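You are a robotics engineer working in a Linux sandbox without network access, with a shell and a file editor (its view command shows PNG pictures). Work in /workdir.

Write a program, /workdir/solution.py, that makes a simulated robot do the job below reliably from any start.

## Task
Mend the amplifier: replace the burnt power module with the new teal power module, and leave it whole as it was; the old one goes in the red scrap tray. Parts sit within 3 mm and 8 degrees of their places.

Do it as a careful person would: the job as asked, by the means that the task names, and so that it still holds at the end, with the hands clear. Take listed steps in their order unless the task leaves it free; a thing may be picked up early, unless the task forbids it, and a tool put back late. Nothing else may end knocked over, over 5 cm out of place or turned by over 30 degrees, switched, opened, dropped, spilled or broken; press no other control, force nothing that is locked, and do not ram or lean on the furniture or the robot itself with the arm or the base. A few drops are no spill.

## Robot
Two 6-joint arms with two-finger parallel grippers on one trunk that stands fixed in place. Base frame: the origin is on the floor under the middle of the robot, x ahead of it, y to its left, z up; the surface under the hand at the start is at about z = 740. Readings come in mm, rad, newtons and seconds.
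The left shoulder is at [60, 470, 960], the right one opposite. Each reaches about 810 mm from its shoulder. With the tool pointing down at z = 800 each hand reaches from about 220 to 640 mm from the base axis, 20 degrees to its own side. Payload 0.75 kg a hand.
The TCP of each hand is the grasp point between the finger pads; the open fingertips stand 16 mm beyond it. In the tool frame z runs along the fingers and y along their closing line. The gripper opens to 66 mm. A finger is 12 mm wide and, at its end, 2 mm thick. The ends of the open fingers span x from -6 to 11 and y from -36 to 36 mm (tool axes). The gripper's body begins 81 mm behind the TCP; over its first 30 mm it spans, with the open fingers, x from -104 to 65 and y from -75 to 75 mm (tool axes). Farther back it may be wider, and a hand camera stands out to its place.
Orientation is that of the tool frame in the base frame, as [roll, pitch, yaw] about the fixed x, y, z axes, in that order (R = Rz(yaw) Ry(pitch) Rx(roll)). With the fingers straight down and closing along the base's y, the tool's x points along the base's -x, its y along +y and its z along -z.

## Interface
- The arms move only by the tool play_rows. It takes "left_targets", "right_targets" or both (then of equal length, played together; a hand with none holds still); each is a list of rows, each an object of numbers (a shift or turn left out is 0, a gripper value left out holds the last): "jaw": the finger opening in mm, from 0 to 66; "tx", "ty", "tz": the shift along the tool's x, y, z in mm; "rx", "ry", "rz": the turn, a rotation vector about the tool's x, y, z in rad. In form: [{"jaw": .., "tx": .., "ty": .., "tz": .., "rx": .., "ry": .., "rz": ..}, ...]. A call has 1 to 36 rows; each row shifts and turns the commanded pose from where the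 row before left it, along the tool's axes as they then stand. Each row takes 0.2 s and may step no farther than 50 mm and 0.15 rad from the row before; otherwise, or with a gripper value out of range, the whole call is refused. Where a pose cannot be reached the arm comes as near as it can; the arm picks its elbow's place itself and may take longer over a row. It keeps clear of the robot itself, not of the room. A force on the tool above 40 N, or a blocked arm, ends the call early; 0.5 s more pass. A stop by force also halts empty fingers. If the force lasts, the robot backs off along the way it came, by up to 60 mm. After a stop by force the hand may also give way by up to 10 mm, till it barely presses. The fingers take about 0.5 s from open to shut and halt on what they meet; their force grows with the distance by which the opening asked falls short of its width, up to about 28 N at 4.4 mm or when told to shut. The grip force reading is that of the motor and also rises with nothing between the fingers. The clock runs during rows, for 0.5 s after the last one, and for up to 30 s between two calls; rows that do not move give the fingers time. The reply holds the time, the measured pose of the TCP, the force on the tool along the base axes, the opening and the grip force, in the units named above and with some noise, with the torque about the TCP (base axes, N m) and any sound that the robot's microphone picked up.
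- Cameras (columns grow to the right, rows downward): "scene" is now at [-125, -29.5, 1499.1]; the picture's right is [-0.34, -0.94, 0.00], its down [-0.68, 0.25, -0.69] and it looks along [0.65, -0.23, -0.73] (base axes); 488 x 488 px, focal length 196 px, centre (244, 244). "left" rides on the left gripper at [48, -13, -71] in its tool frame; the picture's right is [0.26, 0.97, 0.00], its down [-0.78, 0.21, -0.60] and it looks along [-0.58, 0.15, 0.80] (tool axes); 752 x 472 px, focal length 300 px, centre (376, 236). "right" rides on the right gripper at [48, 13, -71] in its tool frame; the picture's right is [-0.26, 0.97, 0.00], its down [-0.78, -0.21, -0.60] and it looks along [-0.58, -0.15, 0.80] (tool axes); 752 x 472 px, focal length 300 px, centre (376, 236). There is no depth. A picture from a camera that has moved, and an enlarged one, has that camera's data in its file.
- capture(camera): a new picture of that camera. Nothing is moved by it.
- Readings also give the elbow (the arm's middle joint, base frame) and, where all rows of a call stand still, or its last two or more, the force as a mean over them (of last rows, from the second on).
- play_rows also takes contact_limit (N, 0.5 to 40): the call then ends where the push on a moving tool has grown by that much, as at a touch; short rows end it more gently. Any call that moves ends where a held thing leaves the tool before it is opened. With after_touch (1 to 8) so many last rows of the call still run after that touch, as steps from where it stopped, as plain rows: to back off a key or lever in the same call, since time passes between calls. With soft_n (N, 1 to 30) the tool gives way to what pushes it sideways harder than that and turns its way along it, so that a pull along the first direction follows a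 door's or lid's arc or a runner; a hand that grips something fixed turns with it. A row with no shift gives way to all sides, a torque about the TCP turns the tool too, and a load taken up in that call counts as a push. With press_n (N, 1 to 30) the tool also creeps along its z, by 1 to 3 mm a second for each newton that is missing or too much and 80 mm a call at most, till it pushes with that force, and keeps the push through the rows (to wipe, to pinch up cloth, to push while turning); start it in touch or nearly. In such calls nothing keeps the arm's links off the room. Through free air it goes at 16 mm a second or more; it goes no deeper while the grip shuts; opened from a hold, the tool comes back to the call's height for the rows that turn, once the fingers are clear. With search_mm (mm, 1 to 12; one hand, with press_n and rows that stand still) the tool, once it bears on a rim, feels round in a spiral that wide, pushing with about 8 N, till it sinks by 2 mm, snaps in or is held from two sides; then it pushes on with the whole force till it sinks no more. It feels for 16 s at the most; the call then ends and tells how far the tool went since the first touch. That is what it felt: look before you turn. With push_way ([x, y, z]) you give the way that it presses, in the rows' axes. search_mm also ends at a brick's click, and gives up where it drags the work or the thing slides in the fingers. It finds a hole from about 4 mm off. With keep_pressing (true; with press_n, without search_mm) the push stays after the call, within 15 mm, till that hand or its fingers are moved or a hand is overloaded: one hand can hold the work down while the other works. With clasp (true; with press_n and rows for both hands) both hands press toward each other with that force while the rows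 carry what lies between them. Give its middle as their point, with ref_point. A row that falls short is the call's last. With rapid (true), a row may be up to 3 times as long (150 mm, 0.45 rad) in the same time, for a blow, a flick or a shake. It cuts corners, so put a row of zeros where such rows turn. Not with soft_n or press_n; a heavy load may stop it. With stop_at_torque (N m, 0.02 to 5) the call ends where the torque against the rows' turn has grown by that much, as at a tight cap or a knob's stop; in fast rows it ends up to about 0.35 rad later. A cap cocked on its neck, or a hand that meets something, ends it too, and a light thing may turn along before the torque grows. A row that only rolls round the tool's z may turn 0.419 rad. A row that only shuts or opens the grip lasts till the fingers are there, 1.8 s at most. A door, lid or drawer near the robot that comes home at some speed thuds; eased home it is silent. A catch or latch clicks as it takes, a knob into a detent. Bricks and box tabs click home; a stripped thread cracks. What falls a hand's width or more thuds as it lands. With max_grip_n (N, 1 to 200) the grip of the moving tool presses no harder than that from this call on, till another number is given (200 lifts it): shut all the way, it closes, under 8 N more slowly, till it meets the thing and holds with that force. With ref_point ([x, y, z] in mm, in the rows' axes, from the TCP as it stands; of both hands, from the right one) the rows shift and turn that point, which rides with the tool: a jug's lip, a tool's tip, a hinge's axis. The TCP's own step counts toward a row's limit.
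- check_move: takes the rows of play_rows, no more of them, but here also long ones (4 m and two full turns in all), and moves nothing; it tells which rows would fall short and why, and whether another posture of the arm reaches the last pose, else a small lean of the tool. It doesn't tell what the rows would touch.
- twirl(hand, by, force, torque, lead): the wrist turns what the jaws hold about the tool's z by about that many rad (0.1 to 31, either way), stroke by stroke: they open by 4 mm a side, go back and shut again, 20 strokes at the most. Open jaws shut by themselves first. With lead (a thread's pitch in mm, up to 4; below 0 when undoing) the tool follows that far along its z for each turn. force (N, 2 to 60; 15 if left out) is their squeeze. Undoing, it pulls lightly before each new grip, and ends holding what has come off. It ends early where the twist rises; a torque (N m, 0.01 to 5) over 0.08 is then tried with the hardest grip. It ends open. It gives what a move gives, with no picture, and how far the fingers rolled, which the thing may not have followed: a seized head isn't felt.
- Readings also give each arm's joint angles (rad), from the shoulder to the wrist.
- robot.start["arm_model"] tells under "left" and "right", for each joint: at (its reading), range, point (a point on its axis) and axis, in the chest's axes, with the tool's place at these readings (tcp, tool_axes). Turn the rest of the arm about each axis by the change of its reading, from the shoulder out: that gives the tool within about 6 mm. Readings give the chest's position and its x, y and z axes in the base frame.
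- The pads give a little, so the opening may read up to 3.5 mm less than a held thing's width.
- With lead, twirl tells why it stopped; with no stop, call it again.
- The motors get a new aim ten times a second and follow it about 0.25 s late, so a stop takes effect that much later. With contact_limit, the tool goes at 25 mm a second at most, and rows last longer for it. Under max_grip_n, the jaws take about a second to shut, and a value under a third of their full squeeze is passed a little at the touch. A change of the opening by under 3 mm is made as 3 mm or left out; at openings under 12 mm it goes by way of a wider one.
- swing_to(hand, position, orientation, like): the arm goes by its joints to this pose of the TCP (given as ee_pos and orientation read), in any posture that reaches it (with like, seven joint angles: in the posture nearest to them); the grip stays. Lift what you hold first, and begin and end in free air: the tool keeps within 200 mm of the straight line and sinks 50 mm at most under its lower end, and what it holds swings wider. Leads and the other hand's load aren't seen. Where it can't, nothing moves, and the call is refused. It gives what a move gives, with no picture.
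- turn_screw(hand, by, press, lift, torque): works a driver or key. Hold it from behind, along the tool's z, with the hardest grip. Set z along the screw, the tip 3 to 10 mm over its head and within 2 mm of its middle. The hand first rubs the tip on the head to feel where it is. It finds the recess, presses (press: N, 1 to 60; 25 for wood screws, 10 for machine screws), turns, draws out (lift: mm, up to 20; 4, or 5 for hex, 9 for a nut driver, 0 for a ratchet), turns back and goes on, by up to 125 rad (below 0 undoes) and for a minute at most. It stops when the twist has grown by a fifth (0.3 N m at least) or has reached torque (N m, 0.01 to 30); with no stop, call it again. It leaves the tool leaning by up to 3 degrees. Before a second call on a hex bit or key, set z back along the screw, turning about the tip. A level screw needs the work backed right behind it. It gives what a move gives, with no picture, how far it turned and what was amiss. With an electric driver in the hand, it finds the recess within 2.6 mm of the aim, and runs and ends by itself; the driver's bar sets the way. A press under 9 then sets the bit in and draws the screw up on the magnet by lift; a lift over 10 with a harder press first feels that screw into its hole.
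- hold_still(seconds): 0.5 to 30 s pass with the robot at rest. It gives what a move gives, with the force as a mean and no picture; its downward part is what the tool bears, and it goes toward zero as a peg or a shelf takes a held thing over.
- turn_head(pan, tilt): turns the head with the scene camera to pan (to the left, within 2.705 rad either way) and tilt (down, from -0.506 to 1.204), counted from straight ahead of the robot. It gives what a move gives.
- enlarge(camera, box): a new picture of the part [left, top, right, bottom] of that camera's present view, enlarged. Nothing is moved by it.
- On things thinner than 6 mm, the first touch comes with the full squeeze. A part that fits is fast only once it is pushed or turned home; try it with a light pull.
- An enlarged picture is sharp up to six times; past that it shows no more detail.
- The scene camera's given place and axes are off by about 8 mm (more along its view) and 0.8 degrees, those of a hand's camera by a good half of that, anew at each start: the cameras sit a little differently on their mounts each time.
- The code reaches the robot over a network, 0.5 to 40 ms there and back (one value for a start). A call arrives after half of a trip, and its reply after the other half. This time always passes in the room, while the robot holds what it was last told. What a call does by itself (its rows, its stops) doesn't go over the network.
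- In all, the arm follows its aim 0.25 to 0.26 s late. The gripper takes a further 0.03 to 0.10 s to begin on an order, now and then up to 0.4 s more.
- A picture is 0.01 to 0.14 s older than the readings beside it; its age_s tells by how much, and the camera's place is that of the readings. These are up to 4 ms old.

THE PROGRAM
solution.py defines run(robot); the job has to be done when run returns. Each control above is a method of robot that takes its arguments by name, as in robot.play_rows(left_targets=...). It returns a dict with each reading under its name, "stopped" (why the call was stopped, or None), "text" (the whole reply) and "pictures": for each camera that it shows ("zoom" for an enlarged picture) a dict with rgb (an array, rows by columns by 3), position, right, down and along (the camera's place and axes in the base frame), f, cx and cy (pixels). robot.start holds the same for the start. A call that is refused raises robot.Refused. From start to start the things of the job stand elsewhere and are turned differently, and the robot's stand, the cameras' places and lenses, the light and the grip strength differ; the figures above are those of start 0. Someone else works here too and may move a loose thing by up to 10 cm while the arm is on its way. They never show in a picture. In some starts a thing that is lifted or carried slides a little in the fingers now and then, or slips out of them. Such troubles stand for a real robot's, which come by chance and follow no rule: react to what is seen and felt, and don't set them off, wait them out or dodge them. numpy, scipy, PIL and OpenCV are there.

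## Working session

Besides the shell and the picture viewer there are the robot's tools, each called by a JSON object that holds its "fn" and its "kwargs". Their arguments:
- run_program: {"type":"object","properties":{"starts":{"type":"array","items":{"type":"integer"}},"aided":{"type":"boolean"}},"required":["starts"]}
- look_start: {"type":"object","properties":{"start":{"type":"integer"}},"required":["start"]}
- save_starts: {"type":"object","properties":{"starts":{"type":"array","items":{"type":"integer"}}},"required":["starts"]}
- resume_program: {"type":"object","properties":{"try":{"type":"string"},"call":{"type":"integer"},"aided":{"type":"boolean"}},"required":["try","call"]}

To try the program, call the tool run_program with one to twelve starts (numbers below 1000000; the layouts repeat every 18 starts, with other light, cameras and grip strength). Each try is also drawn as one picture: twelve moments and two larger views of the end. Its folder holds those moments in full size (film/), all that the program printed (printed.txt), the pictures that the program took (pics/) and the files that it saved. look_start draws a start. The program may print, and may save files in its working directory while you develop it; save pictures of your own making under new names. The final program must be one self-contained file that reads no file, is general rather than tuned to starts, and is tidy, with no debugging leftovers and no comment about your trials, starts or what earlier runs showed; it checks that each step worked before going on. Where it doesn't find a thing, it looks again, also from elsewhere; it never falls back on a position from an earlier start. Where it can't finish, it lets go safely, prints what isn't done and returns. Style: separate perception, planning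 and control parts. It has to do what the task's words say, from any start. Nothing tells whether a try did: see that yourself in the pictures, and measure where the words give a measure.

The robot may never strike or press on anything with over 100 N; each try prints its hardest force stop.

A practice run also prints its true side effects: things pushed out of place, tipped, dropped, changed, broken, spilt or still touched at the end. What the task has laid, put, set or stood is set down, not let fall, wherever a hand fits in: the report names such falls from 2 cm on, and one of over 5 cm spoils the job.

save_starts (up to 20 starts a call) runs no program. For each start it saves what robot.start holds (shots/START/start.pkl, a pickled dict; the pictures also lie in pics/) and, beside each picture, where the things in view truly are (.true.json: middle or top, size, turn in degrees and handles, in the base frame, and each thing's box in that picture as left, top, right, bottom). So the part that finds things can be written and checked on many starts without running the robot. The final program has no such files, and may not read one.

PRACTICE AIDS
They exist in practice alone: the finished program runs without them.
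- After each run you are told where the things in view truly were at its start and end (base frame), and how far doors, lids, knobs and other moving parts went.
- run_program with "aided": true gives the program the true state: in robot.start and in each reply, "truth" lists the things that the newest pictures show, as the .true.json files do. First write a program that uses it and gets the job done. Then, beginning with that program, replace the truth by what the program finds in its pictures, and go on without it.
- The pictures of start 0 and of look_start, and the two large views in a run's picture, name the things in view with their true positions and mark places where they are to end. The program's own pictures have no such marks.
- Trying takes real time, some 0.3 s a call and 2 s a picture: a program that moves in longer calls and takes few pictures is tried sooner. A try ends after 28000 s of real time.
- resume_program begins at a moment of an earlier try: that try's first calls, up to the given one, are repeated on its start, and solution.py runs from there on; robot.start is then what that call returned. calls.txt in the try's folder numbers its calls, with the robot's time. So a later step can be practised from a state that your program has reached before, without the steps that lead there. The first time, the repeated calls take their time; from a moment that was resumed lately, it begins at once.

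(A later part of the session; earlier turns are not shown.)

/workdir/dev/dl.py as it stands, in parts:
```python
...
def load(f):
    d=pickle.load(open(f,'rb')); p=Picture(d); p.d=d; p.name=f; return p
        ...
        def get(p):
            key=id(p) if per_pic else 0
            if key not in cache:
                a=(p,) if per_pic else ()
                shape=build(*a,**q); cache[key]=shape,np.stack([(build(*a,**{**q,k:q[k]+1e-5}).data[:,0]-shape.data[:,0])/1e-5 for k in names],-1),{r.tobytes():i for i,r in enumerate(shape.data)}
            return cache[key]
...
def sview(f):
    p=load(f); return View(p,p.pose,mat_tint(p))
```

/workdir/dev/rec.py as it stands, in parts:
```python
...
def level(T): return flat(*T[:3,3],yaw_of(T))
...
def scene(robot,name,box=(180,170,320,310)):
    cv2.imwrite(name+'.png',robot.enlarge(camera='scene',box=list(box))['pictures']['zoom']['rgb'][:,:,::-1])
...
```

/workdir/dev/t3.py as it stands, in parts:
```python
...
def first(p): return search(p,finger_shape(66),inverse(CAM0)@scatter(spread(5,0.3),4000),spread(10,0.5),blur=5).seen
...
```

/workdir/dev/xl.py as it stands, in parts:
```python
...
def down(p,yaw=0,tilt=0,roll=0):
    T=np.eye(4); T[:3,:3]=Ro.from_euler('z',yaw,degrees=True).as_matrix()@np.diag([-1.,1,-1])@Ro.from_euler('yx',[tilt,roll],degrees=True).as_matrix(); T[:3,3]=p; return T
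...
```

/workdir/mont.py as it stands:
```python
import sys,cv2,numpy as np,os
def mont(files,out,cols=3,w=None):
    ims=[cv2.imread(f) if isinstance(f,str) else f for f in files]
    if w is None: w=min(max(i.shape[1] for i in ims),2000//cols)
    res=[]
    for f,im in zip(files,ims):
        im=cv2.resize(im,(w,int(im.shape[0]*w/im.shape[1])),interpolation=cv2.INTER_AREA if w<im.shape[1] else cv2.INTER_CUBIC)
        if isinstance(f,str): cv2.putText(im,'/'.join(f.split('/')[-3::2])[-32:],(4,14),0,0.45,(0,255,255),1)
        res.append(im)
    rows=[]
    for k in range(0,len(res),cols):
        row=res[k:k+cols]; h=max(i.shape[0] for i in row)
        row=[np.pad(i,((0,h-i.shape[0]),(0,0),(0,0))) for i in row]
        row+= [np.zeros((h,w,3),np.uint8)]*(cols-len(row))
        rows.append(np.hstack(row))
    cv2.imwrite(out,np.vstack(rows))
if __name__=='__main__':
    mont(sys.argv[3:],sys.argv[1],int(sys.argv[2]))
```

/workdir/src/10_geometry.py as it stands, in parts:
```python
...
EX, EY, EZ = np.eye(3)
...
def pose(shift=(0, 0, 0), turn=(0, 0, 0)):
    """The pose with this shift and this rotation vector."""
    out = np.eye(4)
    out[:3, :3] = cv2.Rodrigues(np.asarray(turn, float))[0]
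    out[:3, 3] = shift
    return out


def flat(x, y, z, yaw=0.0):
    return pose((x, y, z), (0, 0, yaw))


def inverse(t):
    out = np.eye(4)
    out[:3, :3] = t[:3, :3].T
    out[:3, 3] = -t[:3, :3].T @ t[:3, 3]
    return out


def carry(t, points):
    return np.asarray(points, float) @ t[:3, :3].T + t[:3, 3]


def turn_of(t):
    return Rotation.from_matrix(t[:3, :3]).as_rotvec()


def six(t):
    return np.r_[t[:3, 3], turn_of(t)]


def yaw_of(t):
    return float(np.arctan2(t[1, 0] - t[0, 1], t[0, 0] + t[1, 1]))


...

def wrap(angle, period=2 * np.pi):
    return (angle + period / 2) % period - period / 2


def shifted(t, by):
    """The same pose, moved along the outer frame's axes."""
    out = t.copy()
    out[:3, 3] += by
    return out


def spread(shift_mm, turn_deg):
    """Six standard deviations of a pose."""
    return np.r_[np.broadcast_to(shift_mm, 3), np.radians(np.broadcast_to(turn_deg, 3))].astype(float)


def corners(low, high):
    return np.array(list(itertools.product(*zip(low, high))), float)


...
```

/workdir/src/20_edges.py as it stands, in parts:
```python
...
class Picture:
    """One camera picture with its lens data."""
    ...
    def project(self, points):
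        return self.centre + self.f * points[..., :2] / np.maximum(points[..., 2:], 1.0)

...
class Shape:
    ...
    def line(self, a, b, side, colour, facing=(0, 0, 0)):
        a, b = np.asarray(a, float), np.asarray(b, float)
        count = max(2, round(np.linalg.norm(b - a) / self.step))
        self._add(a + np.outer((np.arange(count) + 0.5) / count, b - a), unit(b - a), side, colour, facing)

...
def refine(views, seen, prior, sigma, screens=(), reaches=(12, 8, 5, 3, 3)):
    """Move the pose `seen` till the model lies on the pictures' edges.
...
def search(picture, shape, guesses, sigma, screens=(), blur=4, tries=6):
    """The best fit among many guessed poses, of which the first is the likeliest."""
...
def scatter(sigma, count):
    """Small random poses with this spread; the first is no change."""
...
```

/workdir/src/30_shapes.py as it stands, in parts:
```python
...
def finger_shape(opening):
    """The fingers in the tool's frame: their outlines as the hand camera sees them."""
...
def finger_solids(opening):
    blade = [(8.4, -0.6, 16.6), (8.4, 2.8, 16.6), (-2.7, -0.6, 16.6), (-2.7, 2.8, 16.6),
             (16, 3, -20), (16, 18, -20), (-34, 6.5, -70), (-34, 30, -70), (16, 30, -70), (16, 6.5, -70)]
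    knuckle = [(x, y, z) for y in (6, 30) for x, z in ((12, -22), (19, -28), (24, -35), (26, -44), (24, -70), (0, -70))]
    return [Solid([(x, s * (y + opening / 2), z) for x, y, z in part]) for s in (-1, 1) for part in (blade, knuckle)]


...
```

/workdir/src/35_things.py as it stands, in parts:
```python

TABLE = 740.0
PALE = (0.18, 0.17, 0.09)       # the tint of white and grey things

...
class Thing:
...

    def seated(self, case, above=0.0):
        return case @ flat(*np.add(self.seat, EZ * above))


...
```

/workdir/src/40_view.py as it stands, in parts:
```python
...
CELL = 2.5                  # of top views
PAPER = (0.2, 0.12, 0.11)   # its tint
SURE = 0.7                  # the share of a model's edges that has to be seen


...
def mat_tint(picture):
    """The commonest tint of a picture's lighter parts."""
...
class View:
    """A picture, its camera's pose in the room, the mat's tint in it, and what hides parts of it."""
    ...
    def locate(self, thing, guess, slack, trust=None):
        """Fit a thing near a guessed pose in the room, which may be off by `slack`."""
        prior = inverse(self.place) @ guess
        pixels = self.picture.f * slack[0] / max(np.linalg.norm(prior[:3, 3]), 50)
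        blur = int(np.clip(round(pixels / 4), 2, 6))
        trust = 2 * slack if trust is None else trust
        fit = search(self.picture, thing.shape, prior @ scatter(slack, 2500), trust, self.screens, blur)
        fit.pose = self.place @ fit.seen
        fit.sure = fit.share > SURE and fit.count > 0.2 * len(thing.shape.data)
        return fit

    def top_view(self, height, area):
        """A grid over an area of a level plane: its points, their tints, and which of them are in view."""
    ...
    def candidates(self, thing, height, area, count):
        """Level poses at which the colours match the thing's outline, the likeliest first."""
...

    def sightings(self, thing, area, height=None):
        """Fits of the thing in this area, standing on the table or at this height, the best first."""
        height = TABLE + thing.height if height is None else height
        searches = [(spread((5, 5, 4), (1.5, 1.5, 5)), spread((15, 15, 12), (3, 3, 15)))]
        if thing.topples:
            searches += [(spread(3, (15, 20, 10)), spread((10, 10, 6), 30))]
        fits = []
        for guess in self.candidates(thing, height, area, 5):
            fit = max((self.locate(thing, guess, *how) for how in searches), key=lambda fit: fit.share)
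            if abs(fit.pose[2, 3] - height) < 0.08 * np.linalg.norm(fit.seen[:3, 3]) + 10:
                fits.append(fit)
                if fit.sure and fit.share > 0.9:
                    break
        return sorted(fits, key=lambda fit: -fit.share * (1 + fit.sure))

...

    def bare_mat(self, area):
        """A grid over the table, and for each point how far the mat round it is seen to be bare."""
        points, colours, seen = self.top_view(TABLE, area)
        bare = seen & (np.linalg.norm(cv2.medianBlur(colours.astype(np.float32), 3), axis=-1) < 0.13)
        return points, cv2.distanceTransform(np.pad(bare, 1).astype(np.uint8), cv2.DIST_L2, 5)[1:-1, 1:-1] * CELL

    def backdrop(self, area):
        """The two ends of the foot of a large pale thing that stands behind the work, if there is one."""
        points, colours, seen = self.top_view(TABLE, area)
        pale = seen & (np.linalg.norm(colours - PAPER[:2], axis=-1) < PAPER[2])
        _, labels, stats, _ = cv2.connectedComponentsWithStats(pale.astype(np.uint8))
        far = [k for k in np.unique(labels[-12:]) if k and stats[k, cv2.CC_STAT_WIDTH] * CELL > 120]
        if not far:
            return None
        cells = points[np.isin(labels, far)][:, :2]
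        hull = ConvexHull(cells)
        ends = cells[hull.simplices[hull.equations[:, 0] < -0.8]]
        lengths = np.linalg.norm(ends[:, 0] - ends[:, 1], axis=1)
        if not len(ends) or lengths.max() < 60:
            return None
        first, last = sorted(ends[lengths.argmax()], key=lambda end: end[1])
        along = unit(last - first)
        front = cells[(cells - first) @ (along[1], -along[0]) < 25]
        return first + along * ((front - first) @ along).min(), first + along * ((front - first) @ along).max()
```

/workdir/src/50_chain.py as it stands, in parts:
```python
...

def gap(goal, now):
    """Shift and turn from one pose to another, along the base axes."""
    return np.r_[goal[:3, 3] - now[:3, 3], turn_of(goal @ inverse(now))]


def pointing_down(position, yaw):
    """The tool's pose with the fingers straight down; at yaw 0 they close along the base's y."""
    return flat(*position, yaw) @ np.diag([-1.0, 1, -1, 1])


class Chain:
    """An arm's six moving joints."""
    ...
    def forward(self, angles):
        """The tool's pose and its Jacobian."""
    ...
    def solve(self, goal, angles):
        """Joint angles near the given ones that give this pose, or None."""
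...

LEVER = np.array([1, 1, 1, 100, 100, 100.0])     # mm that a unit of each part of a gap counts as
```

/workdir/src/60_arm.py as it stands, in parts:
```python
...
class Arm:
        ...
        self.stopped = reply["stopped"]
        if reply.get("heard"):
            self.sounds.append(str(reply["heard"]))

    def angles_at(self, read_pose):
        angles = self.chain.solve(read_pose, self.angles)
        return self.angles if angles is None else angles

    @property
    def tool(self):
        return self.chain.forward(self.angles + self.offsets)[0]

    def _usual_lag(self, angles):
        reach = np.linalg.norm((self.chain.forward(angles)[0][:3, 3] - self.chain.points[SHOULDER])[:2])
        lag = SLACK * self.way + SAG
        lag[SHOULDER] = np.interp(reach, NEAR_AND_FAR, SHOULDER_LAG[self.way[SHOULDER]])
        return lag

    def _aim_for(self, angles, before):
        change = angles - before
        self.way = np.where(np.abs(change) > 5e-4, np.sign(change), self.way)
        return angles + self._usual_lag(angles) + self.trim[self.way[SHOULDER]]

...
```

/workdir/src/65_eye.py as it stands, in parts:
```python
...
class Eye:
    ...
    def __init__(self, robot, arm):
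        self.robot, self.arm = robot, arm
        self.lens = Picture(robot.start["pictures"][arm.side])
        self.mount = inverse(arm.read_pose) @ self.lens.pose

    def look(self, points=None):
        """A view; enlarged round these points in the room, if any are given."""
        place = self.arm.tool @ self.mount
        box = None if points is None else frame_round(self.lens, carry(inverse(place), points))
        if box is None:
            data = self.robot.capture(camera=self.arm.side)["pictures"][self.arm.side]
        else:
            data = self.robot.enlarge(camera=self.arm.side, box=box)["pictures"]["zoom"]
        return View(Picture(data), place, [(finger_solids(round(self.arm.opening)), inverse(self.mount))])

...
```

View /workdir/runs/019_start4/film.png

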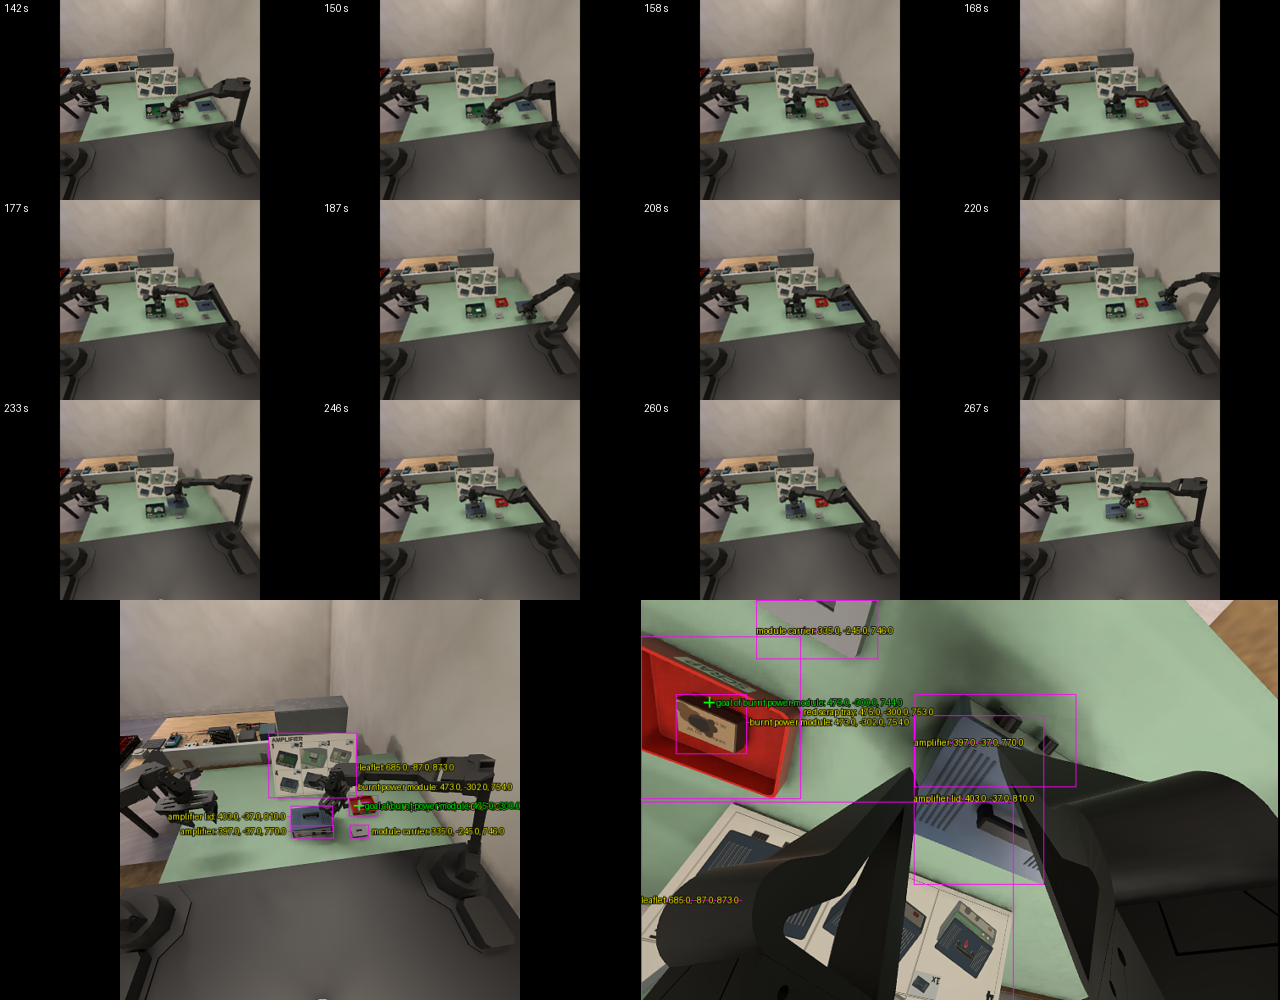

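```bash
cd /workdir; ls runs/014_start4/*.png runs/013_start4/*.png runs/018_start4/*.png | tr '\n' ' '; python3 mont.py tmp/m.png 3 $(ls runs/013_start4/*burnt.png | tail -2) $(ls runs/014_start4/*socket.png | tail -2) $(ls runs/014_start4/*new.png | sed -n '4p;8p')
```

```text
runs/013_start4/film.png runs/013_start4/v001_lid.png runs/013_start4/v002_lid.png runs/013_start4/v003_lid.png runs/013_start4/v004_lid.png runs/013_start4/v005_lid.png runs/013_start4/v006_lid.png runs/013_start4/v007_lidheld.png runs/013_start4/v008_case.png runs/013_start4/v009_sink.png runs/013_start4/v010_sinkpre.png runs/013_start4/v011_sinkheld.png runs/013_start4/v012_sinkheld.png runs/013_start4/v013_parked.png runs/013_start4/v014_case.png runs/013_start4/v015_burnt.png runs/013_start4/v016_case.png runs/013_start4/v017_burnt.png runs/013_start4/v018_case.png runs/013_start4/v019_burnt.png runs/014_start4/film.png runs/014_start4/v101_burntpre.png runs/014_start4/v102_burntheld.png runs/014_start4/v103_burntheld.png runs/014_start4/v104_tray.png runs/014_start4/v105_tray.png runs/014_start4/v106_tray.png runs/014_start4/v107_case.png runs/014_start4/v108_socket.png runs/014_start4/v109_case.png runs/014_start4/v110_socket.png runs/014_start4/v111_case.png runs/014_start4/v112_socket.png runs/014_start4/v113_new.png runs/014_start4/v114_new.png runs/014_start4/v115_new.png runs/014_start4/v116_new.png runs/014_start4/v117_new.png runs/014_start4/v118_new.png runs/014_start4/v119_new.png runs/014_start4/v120_new.png runs/018_start4/film.png runs/018_start4/v101_new.png runs/018_start4/v102_pre.png runs/018_start4/v103_over.png runs/018_start4/v104_near.png runs/018_start4/v105_near.png runs/018_start4/v106_press.png runs/018_start4/v107_press.png runs/018_start4/v108_press.png runs/018_start4/v109_press.png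 runs/018_start4/v110_press.png runs/018_start4/v111_press.png runs/018_start4/v112_after.png 
```

View /workdir/tmp/m.png

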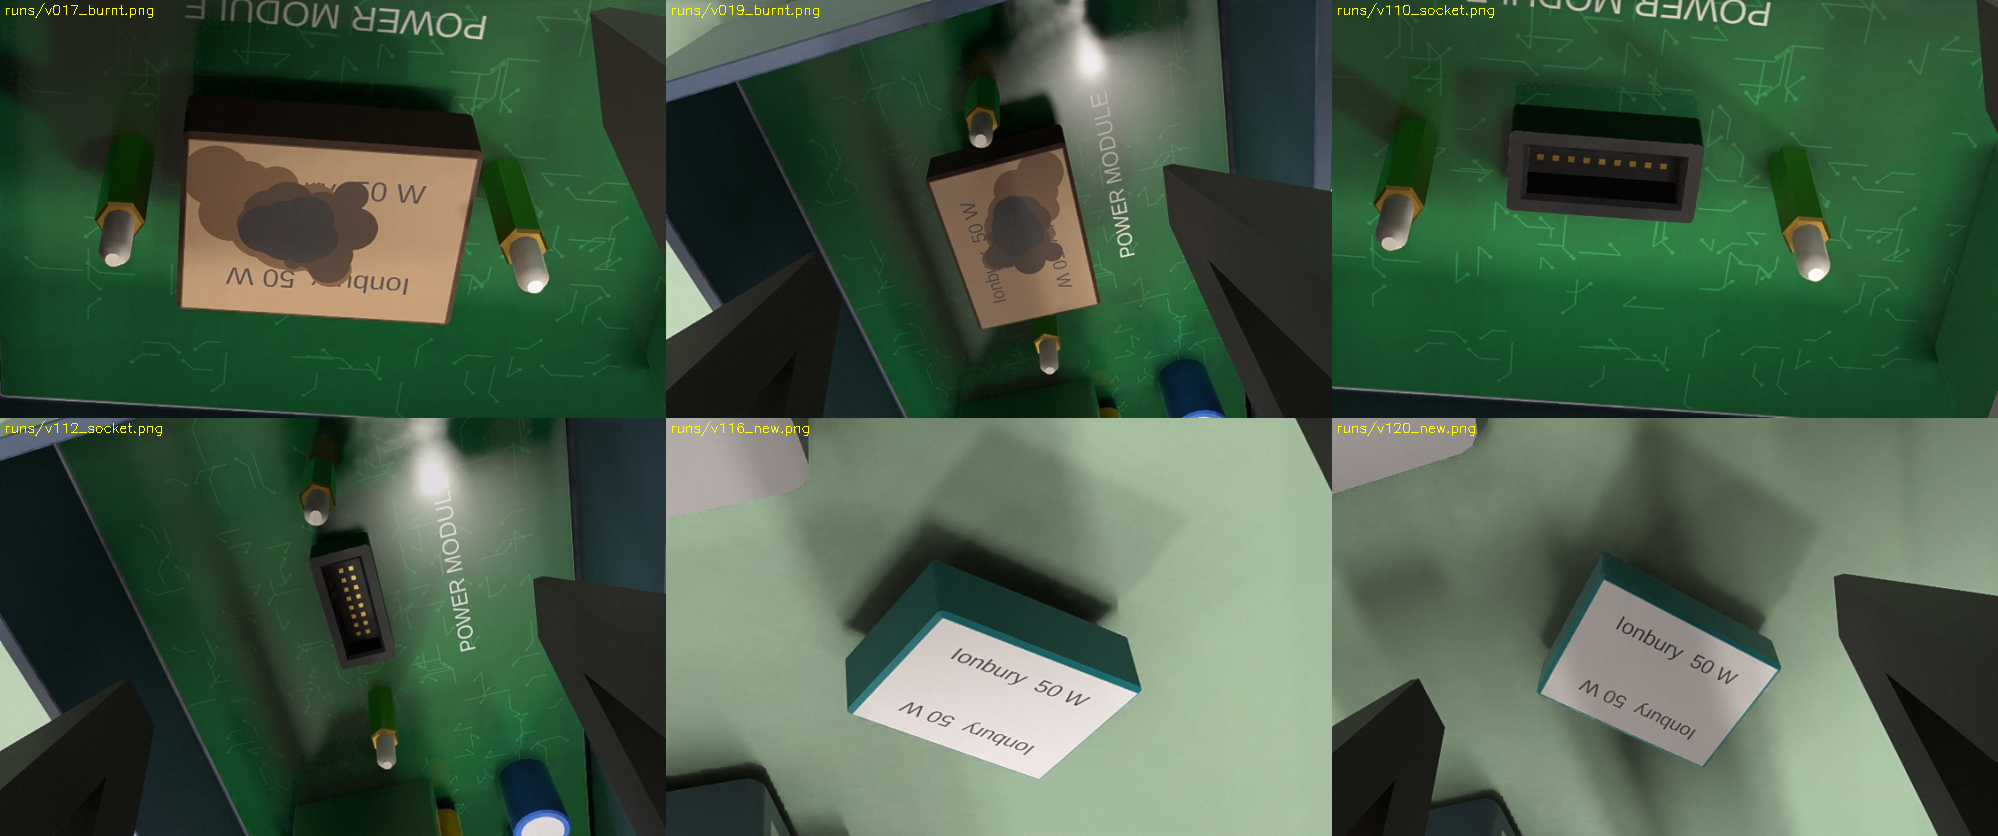

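```bash
cd /workdir; python3 - <<'E'
import re
def sub(f,a,b):
    s=open(f).read(); assert a in s,(f,a); open(f,'w').write(s.replace(a,b))
sub('src/10_geometry.py','''def wrap(angle''','''def level(t):
    return flat(*t[:3, 3], yaw_of(t))


def twins(t):
    """The two poses that look alike for a thing that fits either way round."""
    return t, t @ flat(0, 0, 0, np.pi)


def twin_near(t, other):
    return min(twins(t), key=lambda twin: np.linalg.norm(turn_of(inverse(other) @ twin)))


def is_near(t, other, mm, degrees):
    change = six(inverse(other) @ twin_near(t, other))
    return np.linalg.norm(change[:3]) < mm and np.linalg.norm(change[3:]) < np.radians(degrees)


def raised(t, by):
    return shifted(t, EZ * by)


def wrap(angle''')
s=open('src/40_view.py').read()
i=s.index('    def sightings(self'); j=s.index('    def bare_mat')
s=s[:i]+'''    def sightings(self, thing, area):
        """Fits of the thing in this area, the best first."""
        searches = [(spread((5, 5, 4), (1.5, 1.5, 5)), spread((15, 15, 12), (3, 3, 15)))]
        if thing.topples:
            searches += [(spread(3, (15, 20, 10)), spread((10, 10, 6), 30))]
        fits = []
        for height in thing.levels:
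            for guess in self.candidates(thing, height, area, 5):
                fit = max((self.locate(thing, guess, *how) for how in searches), key=lambda fit: fit.share)
                fit.level = height
                if abs(fit.pose[2, 3] - height) < 0.08 * np.linalg.norm(fit.seen[:3, 3]) + 10 and fit.share > LIKELY:
                    fits.append(fit)
                    if fit.sure and fit.share > CERTAIN:
                        break
        return sorted(fits, key=lambda fit: -fit.share * (1 + fit.sure))

    def spot(self, thing, guess, reach=140):
        """The thing's pose, at the guessed place or round it; None if it is not seen."""
        fits = [self.locate(thing, guess, spread(3, (1.5, 1.5, 3)), spread(10, 5))]
        if reach and not (fits[0].sure and fits[0].share > CERTAIN):
            fits += self.sightings(thing, (guess[:2, 3] - reach, guess[:2, 3] + reach))
        best = max(fits, key=lambda fit: fit.share * fit.sure)
        return twin_near(best.pose, guess) if best.sure else None

'''+s[j:]
s=s.replace('''SURE = 0.7                  # the share of a model's edges that has to be seen
''','''LIKELY, SURE, CERTAIN = 0.45, 0.7, 0.88     # shares of a model's edges that are seen
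BENCH = ((200, -630), (660, 170))           # where things may lie
''').replace("fit.count > 0.2 * len(thing.shape.data)","fit.count > 0.13 * len(thing.shape.data)")
open('src/40_view.py','w').write(s)
sub('src/35_things.py','''    def seated(self''','''    @property
    def levels(self):
        """The heights at which its origin is looked for: on the table and at its seat."""
        heights = [TABLE + self.height] + ([RIM + self.seat[2]] if self.seat else [])
        return heights if np.ptp(heights) > 20 else heights[:1]

    def seated(self''')
sub('src/35_things.py','TABLE = 740.0\n','TABLE, RIM = 740.0, 800.0       # heights of the table and of the open case\n')
sub('src/65_eye.py','''        self.mount = inverse(arm.read_pose) @ self.lens.pose
''','''        self.mount = inverse(arm.read_pose) @ self.lens.pose
        self.mat = mat_tint(self.lens)
''')
sub('src/65_eye.py',"View(Picture(data), place, [","View(Picture(data), place, self.mat, [")
E
cat > dev/t19.py <<'E'
from rec import *
ims=[]
for d in sorted(glob.glob('runs/020_*')):
    th=pickle.load(open(d+'/truth.pkl','rb')); v=sview(d+'/scene.pkl')
    x=th['amplifier lid']['centre'][0]; A=((x+70,-540),(x+380,240))
    e=v.backdrop(A); _,c,_=v.top_view(TABLE,A)
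    im=np.zeros(c.shape[:2]+(3,),'u1'); im[...,2]=200*(np.linalg.norm(c-PAPER[:2],axis=-1)<PAPER[2])
    if e is not None: cv2.line(im,*[tuple(((p-A[0])/CELL).astype(int)[::-1].tolist()) for p in e],(255,255,0),2)
    t=th.get('leaflet'); print(d[-2:],None if e is None else np.round(e).ravel(),t and carry(flat(*t['centre'],np.radians(t['yaw'])),[(210,-96,0),(-210,-96,0)])[:,:2].round().ravel(),t and t['size'], [mat_tint(load(f)).round(2) for f in sorted(glob.glob(d+'/v*.pkl'))[::2]],
     [mat_tint(Picture({**__import__('json').load(open(f[:-3]+'json')),'rgb':cv2.imread(f)[:,:,::-1]})).round(2) for f in sorted(glob.glob(d+'/pics/*right.png'))[:2]] if 0 else '')
    ims.append(im[::-1,::-1].copy())
mont(ims,'tmp/m.png',4,312)
E
PYTHONPATH=$PYTHONPATH:dev python3 dev/t19.py; ls runs/020_start31/pics; cat runs/020_start31/pics/*right.json | head -c 700; df -h /workdir | tail -1; nproc
```

```text
19 [ 644. -262.  660.  163.] [ 635. -259.  657.  161.] [420.0, 193.0, 265.0] [array([-0.12, -0.24], dtype=float32), array([-0.12, -0.25], dtype=float32), array([-0.12, -0.25], dtype=float32)] 
20 [ 562. -297.  571.  131.] [ 555. -308.  563.  112.] [420.0, 193.0, 265.0] [array([-0.15, -0.23], dtype=float32), array([-0.15, -0.23], dtype=float32), array([-0.15, -0.24], dtype=float32)] 
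21 [ 681. -344.  569.   62.] [ 712. -341.  603.   65.] [420.0, 193.0, 265.0] [array([-0.14, -0.25], dtype=float32), array([-0.14, -0.26], dtype=float32), array([-0.14, -0.25], dtype=float32)] 
24 [ 594. -276.  707.  149.] [ 574. -261.  683.  145.] [420.0, 193.0, 265.0] [array([-0.11, -0.21], dtype=float32), array([-0.11, -0.22], dtype=float32), array([-0.11, -0.23], dtype=float32)] 
25 [ 568. -231.  545.  182.] [ 561. -220.  539.  200.] [420.0, 193.0, 265.0] [array([-0.13, -0.26], dtype=float32), array([-0.13, -0.26], dtype=float32), array([-0.13, -0.27], dtype=float32)] 
26 [ 596. -151.  514.  190.] [ 581. -147.  486.  262.] [420.0, 193.0, 265.0] [array([-0.14, -0.24], dtype=float32), array([-0.14, -0.24], dtype=float32), array([-0.15, -0.25], dtype=float32)] 
27 [ 485. -151.  589.  190.] [ 461. -149.  577.  254.] [420.0, 193.0, 265.0] [array([-0.13, -0.25], dtype=float32), array([-0.13, -0.25], dtype=float32), array([-0.13, -0.26], dtype=float32)] 
28 [ 698. -272.  706.  158.] None None [array([-0.14, -0.2 ], dtype=float32), array([-0.14, -0.2 ], dtype=float32), array([-0.15, -0.2 ], dtype=float32)] 
31 [ 632. -325.  696.  101.] [ 632. -314.  690.  102.] [420.0, 193.0, 265.0] [array([-0.16, -0.23], dtype=float32), array([-0.16, -0.24], dtype=float32), array([-0.16, -0.24], dtype=float32)] 
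33 [ 592. -203.  538.  223.] [ 598. -206.  540.  210.] [420.0, 193.0, 265.0] [array([-0.15, -0.25], dtype=float32), array([-0.15, -0.26], dtype=float32), array([-0.15, -0.25], dtype=float32)] 
34 [ 519. -304.  606.  115.] [ 527. -304.  615.  106.] [420.0, 193.0, 265.0] [array([-0.16, -0.2 ], dtype=float32), array([-0.16, -0.22], dtype=float32), array([-0.16, -0.22], dtype=float32)] 
35 [ 712. -161.  576.  236.] [ 715. -165.  578.  232.] [420.0, 193.0, 265.0] [array([-0.16, -0.2 ], dtype=float32), array([-0.16, -0.21], dtype=float32), array([-0.16, -0.2 ], dtype=float32)] 
000_left.json
000_left.png
000_right.json
000_right.png
000_scene.json
000_scene.png
005_zoom.json
005_zoom.png
007_right.json
007_right.png
009_right.json
009_right.png
012_right.json
012_right.png
014_right.json
014_right.png
015_zoom.json
015_zoom.png
017_right.json
017_right.png
020_right.json
020_right.png
{"position": [415.7, -278.5, 1060.6], "right": [0.2532, 0.9674, -0.0074], "down": [0.784, -0.2006, 0.5874], "along": [0.5668, -0.1545, -0.8093], "f": 300.3, "cx": 376.0, "cy": 236.0, "age_s": 0.052}{"position": [253.7, -467.6, 992.9], "right": [0.2565, 0.9665, 0.0015], "down": [0.7699, -0.2053, 0.6042], "along": [0.5842, -0.1538, -0.7969], "f": 300.3, "cx": 376.0, "cy": 236.0, "age_s": 0.049}{"position": [253.5, -467.6, 992.8], "right": [0.2565, 0.9665, 0.0015], "down": [0.7701, -0.2054, 0.604], "along": [0.584, -0.1538, -0.797], "f": 300.3, "cx": 376.0, "cy": 236.0, "age_s": 0.029}{"position": [500.8, -381.5, 968.4], "right": [-0.9667, 0.2558, 0.0121], "down": [0.2131, 0.7773, 0.5918], "alo/dev/vda        252G  2.4G   79G   3% /
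2
```

```bash
cd /workdir; cat >> dev/dl.py <<'E'

import json
def png(f):
    return Picture({**json.load(open(f[:-3]+'json')),'rgb':cv2.imread(f)[:,:,::-1].copy()})
E
cat > dev/t20.py <<'E'
from rec import *
for d in sorted(glob.glob('runs/020_*')):
    print(d[-2:],*[mat_tint(png(f'{d}/pics/{n}.png')).round(2) for n in ('000_right','009_right','012_right','000_left')])
E
PYTHONPATH=$PYTHONPATH:dev python3 dev/t20.py; python3 -c "
import pickle,cv2,numpy as np
d=pickle.load(open('runs/020_start31/v001_tray.pkl','rb')); print(np.abs(d['rgb'].astype(int)-cv2.imread('runs/020_start31/pics/012_right.png')[:,:,::-1]).max())"; cat runs/020_start31/calls.txt | head -8; python3 mont.py tmp/m.png 3 runs/020_start{19,27,31}/pics/009_right.png runs/017_start4/v20{1,3,5}*.png
```

```text
19 [-0.12 -0.25] [-0.12 -0.25] [-0.12 -0.24] [-0.12 -0.22]
20 [-0.15 -0.24] [-0.15 -0.24] [-0.15 -0.23] [-0.14 -0.2 ]
21 [-0.14 -0.26] [-0.14 -0.26] [-0.14 -0.25] [-0.1  -0.27]
24 [-0.11 -0.23] [-0.11 -0.23] [-0.11 -0.21] [-0.13 -0.19]
25 [-0.13 -0.26] [-0.13 -0.27] [-0.13 -0.26] [-0.14 -0.22]
26 [-0.15 -0.25] [-0.14 -0.25] [-0.14 -0.24] [-0.15 -0.22]
27 [-0.13 -0.25] [-0.13 -0.25] [-0.13 -0.25] [-0.11 -0.21]
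28 [-0.15 -0.2 ] [-0.14 -0.21] [-0.14 -0.2 ] [-0.13 -0.2 ]
31 [-0.16 -0.25] [-0.16 -0.24] [-0.16 -0.23] [-0.14 -0.23]
33 [-0.15 -0.26] [-0.15 -0.26] [-0.15 -0.25] [-0.15 -0.23]
34 [-0.15 -0.22] [-0.15 -0.22] [-0.16 -0.2 ] [-0.19 -0.18]
35 [-0.16 -0.2 ] [-0.16 -0.2 ] [-0.16 -0.2 ] [-0.16 -0.19]
0
1 2.6 s play_rows
2 3.3 s swing_to
3 5.8 s play_rows
4 5.9 s enlarge
5 6.8 s play_rows
6 6.8 s capture
7 7.7 s play_rows
8 7.7 s capture
```

```bash
cd /workdir; cat > src/45_cameras.py <<'E'
# ---------------------------------------------------------------------------
# Perception: the cameras
# ---------------------------------------------------------------------------

def frame_round(lens, points):
    """The box of the picture that holds these points, or None if it is nearly the whole."""
    pixels = np.clip(lens.project(points), 0, lens.size)
    part = max((np.ptp(pixels, axis=0) / lens.size).max(), 0.2)
    if part > 0.8:
        return None
    half = part * lens.size / 2
    middle = np.clip((pixels.min(0) + pixels.max(0)) / 2, half, lens.size - half)
    return [int(round(v)) for v in (*(middle - half), *(middle + half))]


class Camera:
    def __init__(self, robot, name):
        self.robot, self.name = robot, name
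        self.lens = Picture(robot.start["pictures"][name])

    def picture(self, place, points=None):
        """A new picture; enlarged round these points in the room, if any are given."""
        box = None if points is None else frame_round(self.lens, carry(inverse(place), points))
        if box is None:
            return Picture(self.robot.capture(camera=self.name)["pictures"][self.name])
        return Picture(self.robot.enlarge(camera=self.name, box=box)["pictures"]["zoom"])


class Head(Camera):
    """The scene camera: it sees the whole bench, but roughly."""

    def __init__(self, robot):
        super().__init__(robot, "scene")
        self.place = self.lens.pose

    def look(self):
        (x0, y0), (x1, y1) = BENCH
        picture = self.picture(self.place, corners((x0 - 20, y0 - 10, TABLE), (x1 + 20, y1 + 10, TABLE)))
        return View(picture, self.place, mat_tint(picture))

    def correct(self, seen, true):
        self.place = shifted(self.place, (true - seen)[:3, 3] * (1, 1, 0))


class Eye(Camera):
    """The camera on a hand. Its place on the hand is measured on the fingers' outlines."""

    def __init__(self, robot, arm):
        super().__init__(robot, arm.side)
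        self.arm = arm
        self.mount = inverse(arm.read_pose) @ self.lens.pose
        self.mat = mat_tint(self.lens)

    def look(self, points=None):
        place = self.arm.tool @ self.mount
        fingers = (finger_solids(round(self.arm.opening)), inverse(self.mount))
        return View(self.picture(place, points), place, self.mat, [fingers])

    def fit_mount(self, views):
        """Takes (picture, opening) pairs; tells whether the fingers were seen in them."""
        given, views = inverse(self.mount), [(picture, finger_shape(opening)) for picture, opening in views]
        rough = search(*views[-1], given @ scatter(spread(5, 0.3), 4000), spread(10, 0.5), blur=5)
        fit = refine(views, rough.seen, given, spread(4, 0.3), reaches=(5, 3, 3, 2))
        if fit.share > SURE:
            self.mount = inverse(fit.seen)
        return fit.share > SURE


def fit_offsets(chain, sightings, height):
    """From sightings (read angles, pose in the tool's frame) of one thing that lies level at a
    known height: the joints' offsets, the thing's pose, and the worst miss in mm."""
    def misses(x):
        gaps = [gap(flat(x[6], x[7], height, x[8]), chain.forward(angles + x[:6])[0] @ seen) for angles, seen in sightings]
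        return np.r_[(np.array(gaps) / spread(0.6, 0.2)).ravel(), x[:6] / np.radians([0.3, 1.5, 2, 3, 3, 3])]

    first = chain.forward(sightings[0][0])[0] @ sightings[0][1]
    start = np.r_[np.zeros(6), first[:2, 3], yaw_of(first)]
    best = least_squares(misses, start, loss="soft_l1", f_scale=2.0, x_scale=[0.01] * 6 + [1, 1, 0.01])
    return best.x[:6], flat(best.x[6], best.x[7], height, best.x[8]), 0.6 * np.abs(best.fun[:-6]).max()


E
rm src/65_eye.py
python3 - <<'E'
def sub(f,a,b):
    s=open(f).read(); assert a in s,(f,a); open(f,'w').write(s.replace(a,b))
s=open('/workdir/src/50_chain.py').read()
s=s.replace('''def gap(goal, now):
    """Shift and turn from one pose to another, along the base axes."""
    return np.r_[goal[:3, 3] - now[:3, 3], turn_of(goal @ inverse(now))]


''','''LEVER = np.array([1, 1, 1, 100, 100, 100.0])     # mm that a unit of each part of a gap counts as
DOWN = np.diag([-1.0, 1, -1, 1])


''').replace('''def pointing_down(position, yaw):
    """The tool's pose with the fingers straight down; at yaw 0 they close along the base's y."""
    return flat(*position, yaw) @ np.diag([-1.0, 1, -1, 1])
''','''def pointing_down(position, yaw, lean=0):
    """The tool's pose with the fingers down. At yaw 0 they close along y; they lean about that line (degrees)."""
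    return flat(*position, np.radians(yaw)) @ DOWN @ pose(turn=(0, np.radians(lean), 0))
''').replace('''        return None


LEVER = np.array([1, 1, 1, 100, 100, 100.0])     # mm that a unit of each part of a gap counts as
''','''        return None

    def reaches(self, goal):
        """Whether the arm can work at this pose: with room in its joints, and neither stretched nor folded."""
        angles = self.solve(goal, self.at)
        if angles is None or np.abs(angles[:, None] - self.range).min() < 0.06:
            return False
        return np.linalg.svd(self.forward(angles)[1] * LEVER[:, None], compute_uv=False).min() > 12


''')
open('/workdir/src/50_chain.py','w').write(s)
sub('/workdir/src/10_geometry.py','def yaw_of(t):','''def gap(goal, now):
    """Shift and turn from one pose to another, along the outer frame's axes."""
    return np.r_[goal[:3, 3] - now[:3, 3], turn_of(goal @ inverse(now))]


def yaw_of(t):''')
sub('/workdir/src/40_view.py','''    def spot(self''','''    def places(self, thing):
        """Rough places of the thing anywhere on the bench, with the height taken as known."""
        eye = self.place[:3, 3]
        for fit in self.sightings(thing, BENCH)[:3]:
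            ray = fit.pose[:3, 3] - eye
            yield flat(*(eye + ray * (fit.level - eye[2]) / ray[2]), wrap(yaw_of(fit.pose), np.pi))

    def spot(self''')
E
cat > dev/t21.py <<'E'
from rec import *
st=pickle.load(open('shots/4/start.pkl','rb'))
for side in ('right','left'):
    c=Chain(st['arm_model'][side],np.round(st['chest position'])); print(np.degrees(c.range).round().T, c.points[1])
    def sv(T):
        a=c.solve(T,c.at)
        return '  - ' if a is None else '%4.0f'%np.linalg.svd(c.forward(a)[1]*LEVER[:,None],compute_uv=False).min()
    if side=='right':
        for z in (760,850,900,1000): print(z,*[sv(pointing_down((60+r,-470,z),45)) for r in (150,180,200,220,250,300,400,500,550,580,600,620,640,660)])
        for l in (-45,-30,-15,15,30,45): print('lean',l,*[sv(pointing_down((400,-170,763),y,l)) for y in range(-135,181,45)])
    else:
        for x in (355,405,455):
            print(x,*[sv(flat(x,-30,800)@pointing_down((-58.5,45,0),az,-52)@pose((-12.5,0,4))) for az in range(-90,31,10)])
E
PYTHONPATH=$PYTHONPATH:dev python3 dev/t21.py
```

```text
[[-175. -104.    2. -175. -105. -175.]
 [ 175.   70.  178.  175.  126.  175.]] [  60. -470.  960.]
760   13   16   18   20   24   29   41   46   37   28   -    -    -    - 
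850   31   34   35   36   39   42   51   46   36   25   -    -    -    - 
900   36   39   41   42   45   49   57   45   33   18   -    -    -    - 
1000   41   46   49   51   54   59   57   39   15   -    -    -    -    - 
lean -45   -    39   48   26   22   30   49   - 
lean -30   -    45   46   22    2   26   48   - 
lean -15   -    49   46   32   25   34   47   48
lean 15   25   34   47   48   47   49   46   31
lean 30    2   26   48   44   40   45   46   22
lean 45   22   30   49   36   -    39   48   26
[[-175. -104.    2. -175. -105. -175.]
 [ 175.   70.  178.  175.  126.  175.]] [ 60. 470. 960.]
355   22   19   18   18   18   20   24   30   36   42   45   45   42
405   24   19   16   -    15   17   21   27   33   39   43   43   39
455   26   20   15   12   12   13   18   24   30   37   40   39   33
```

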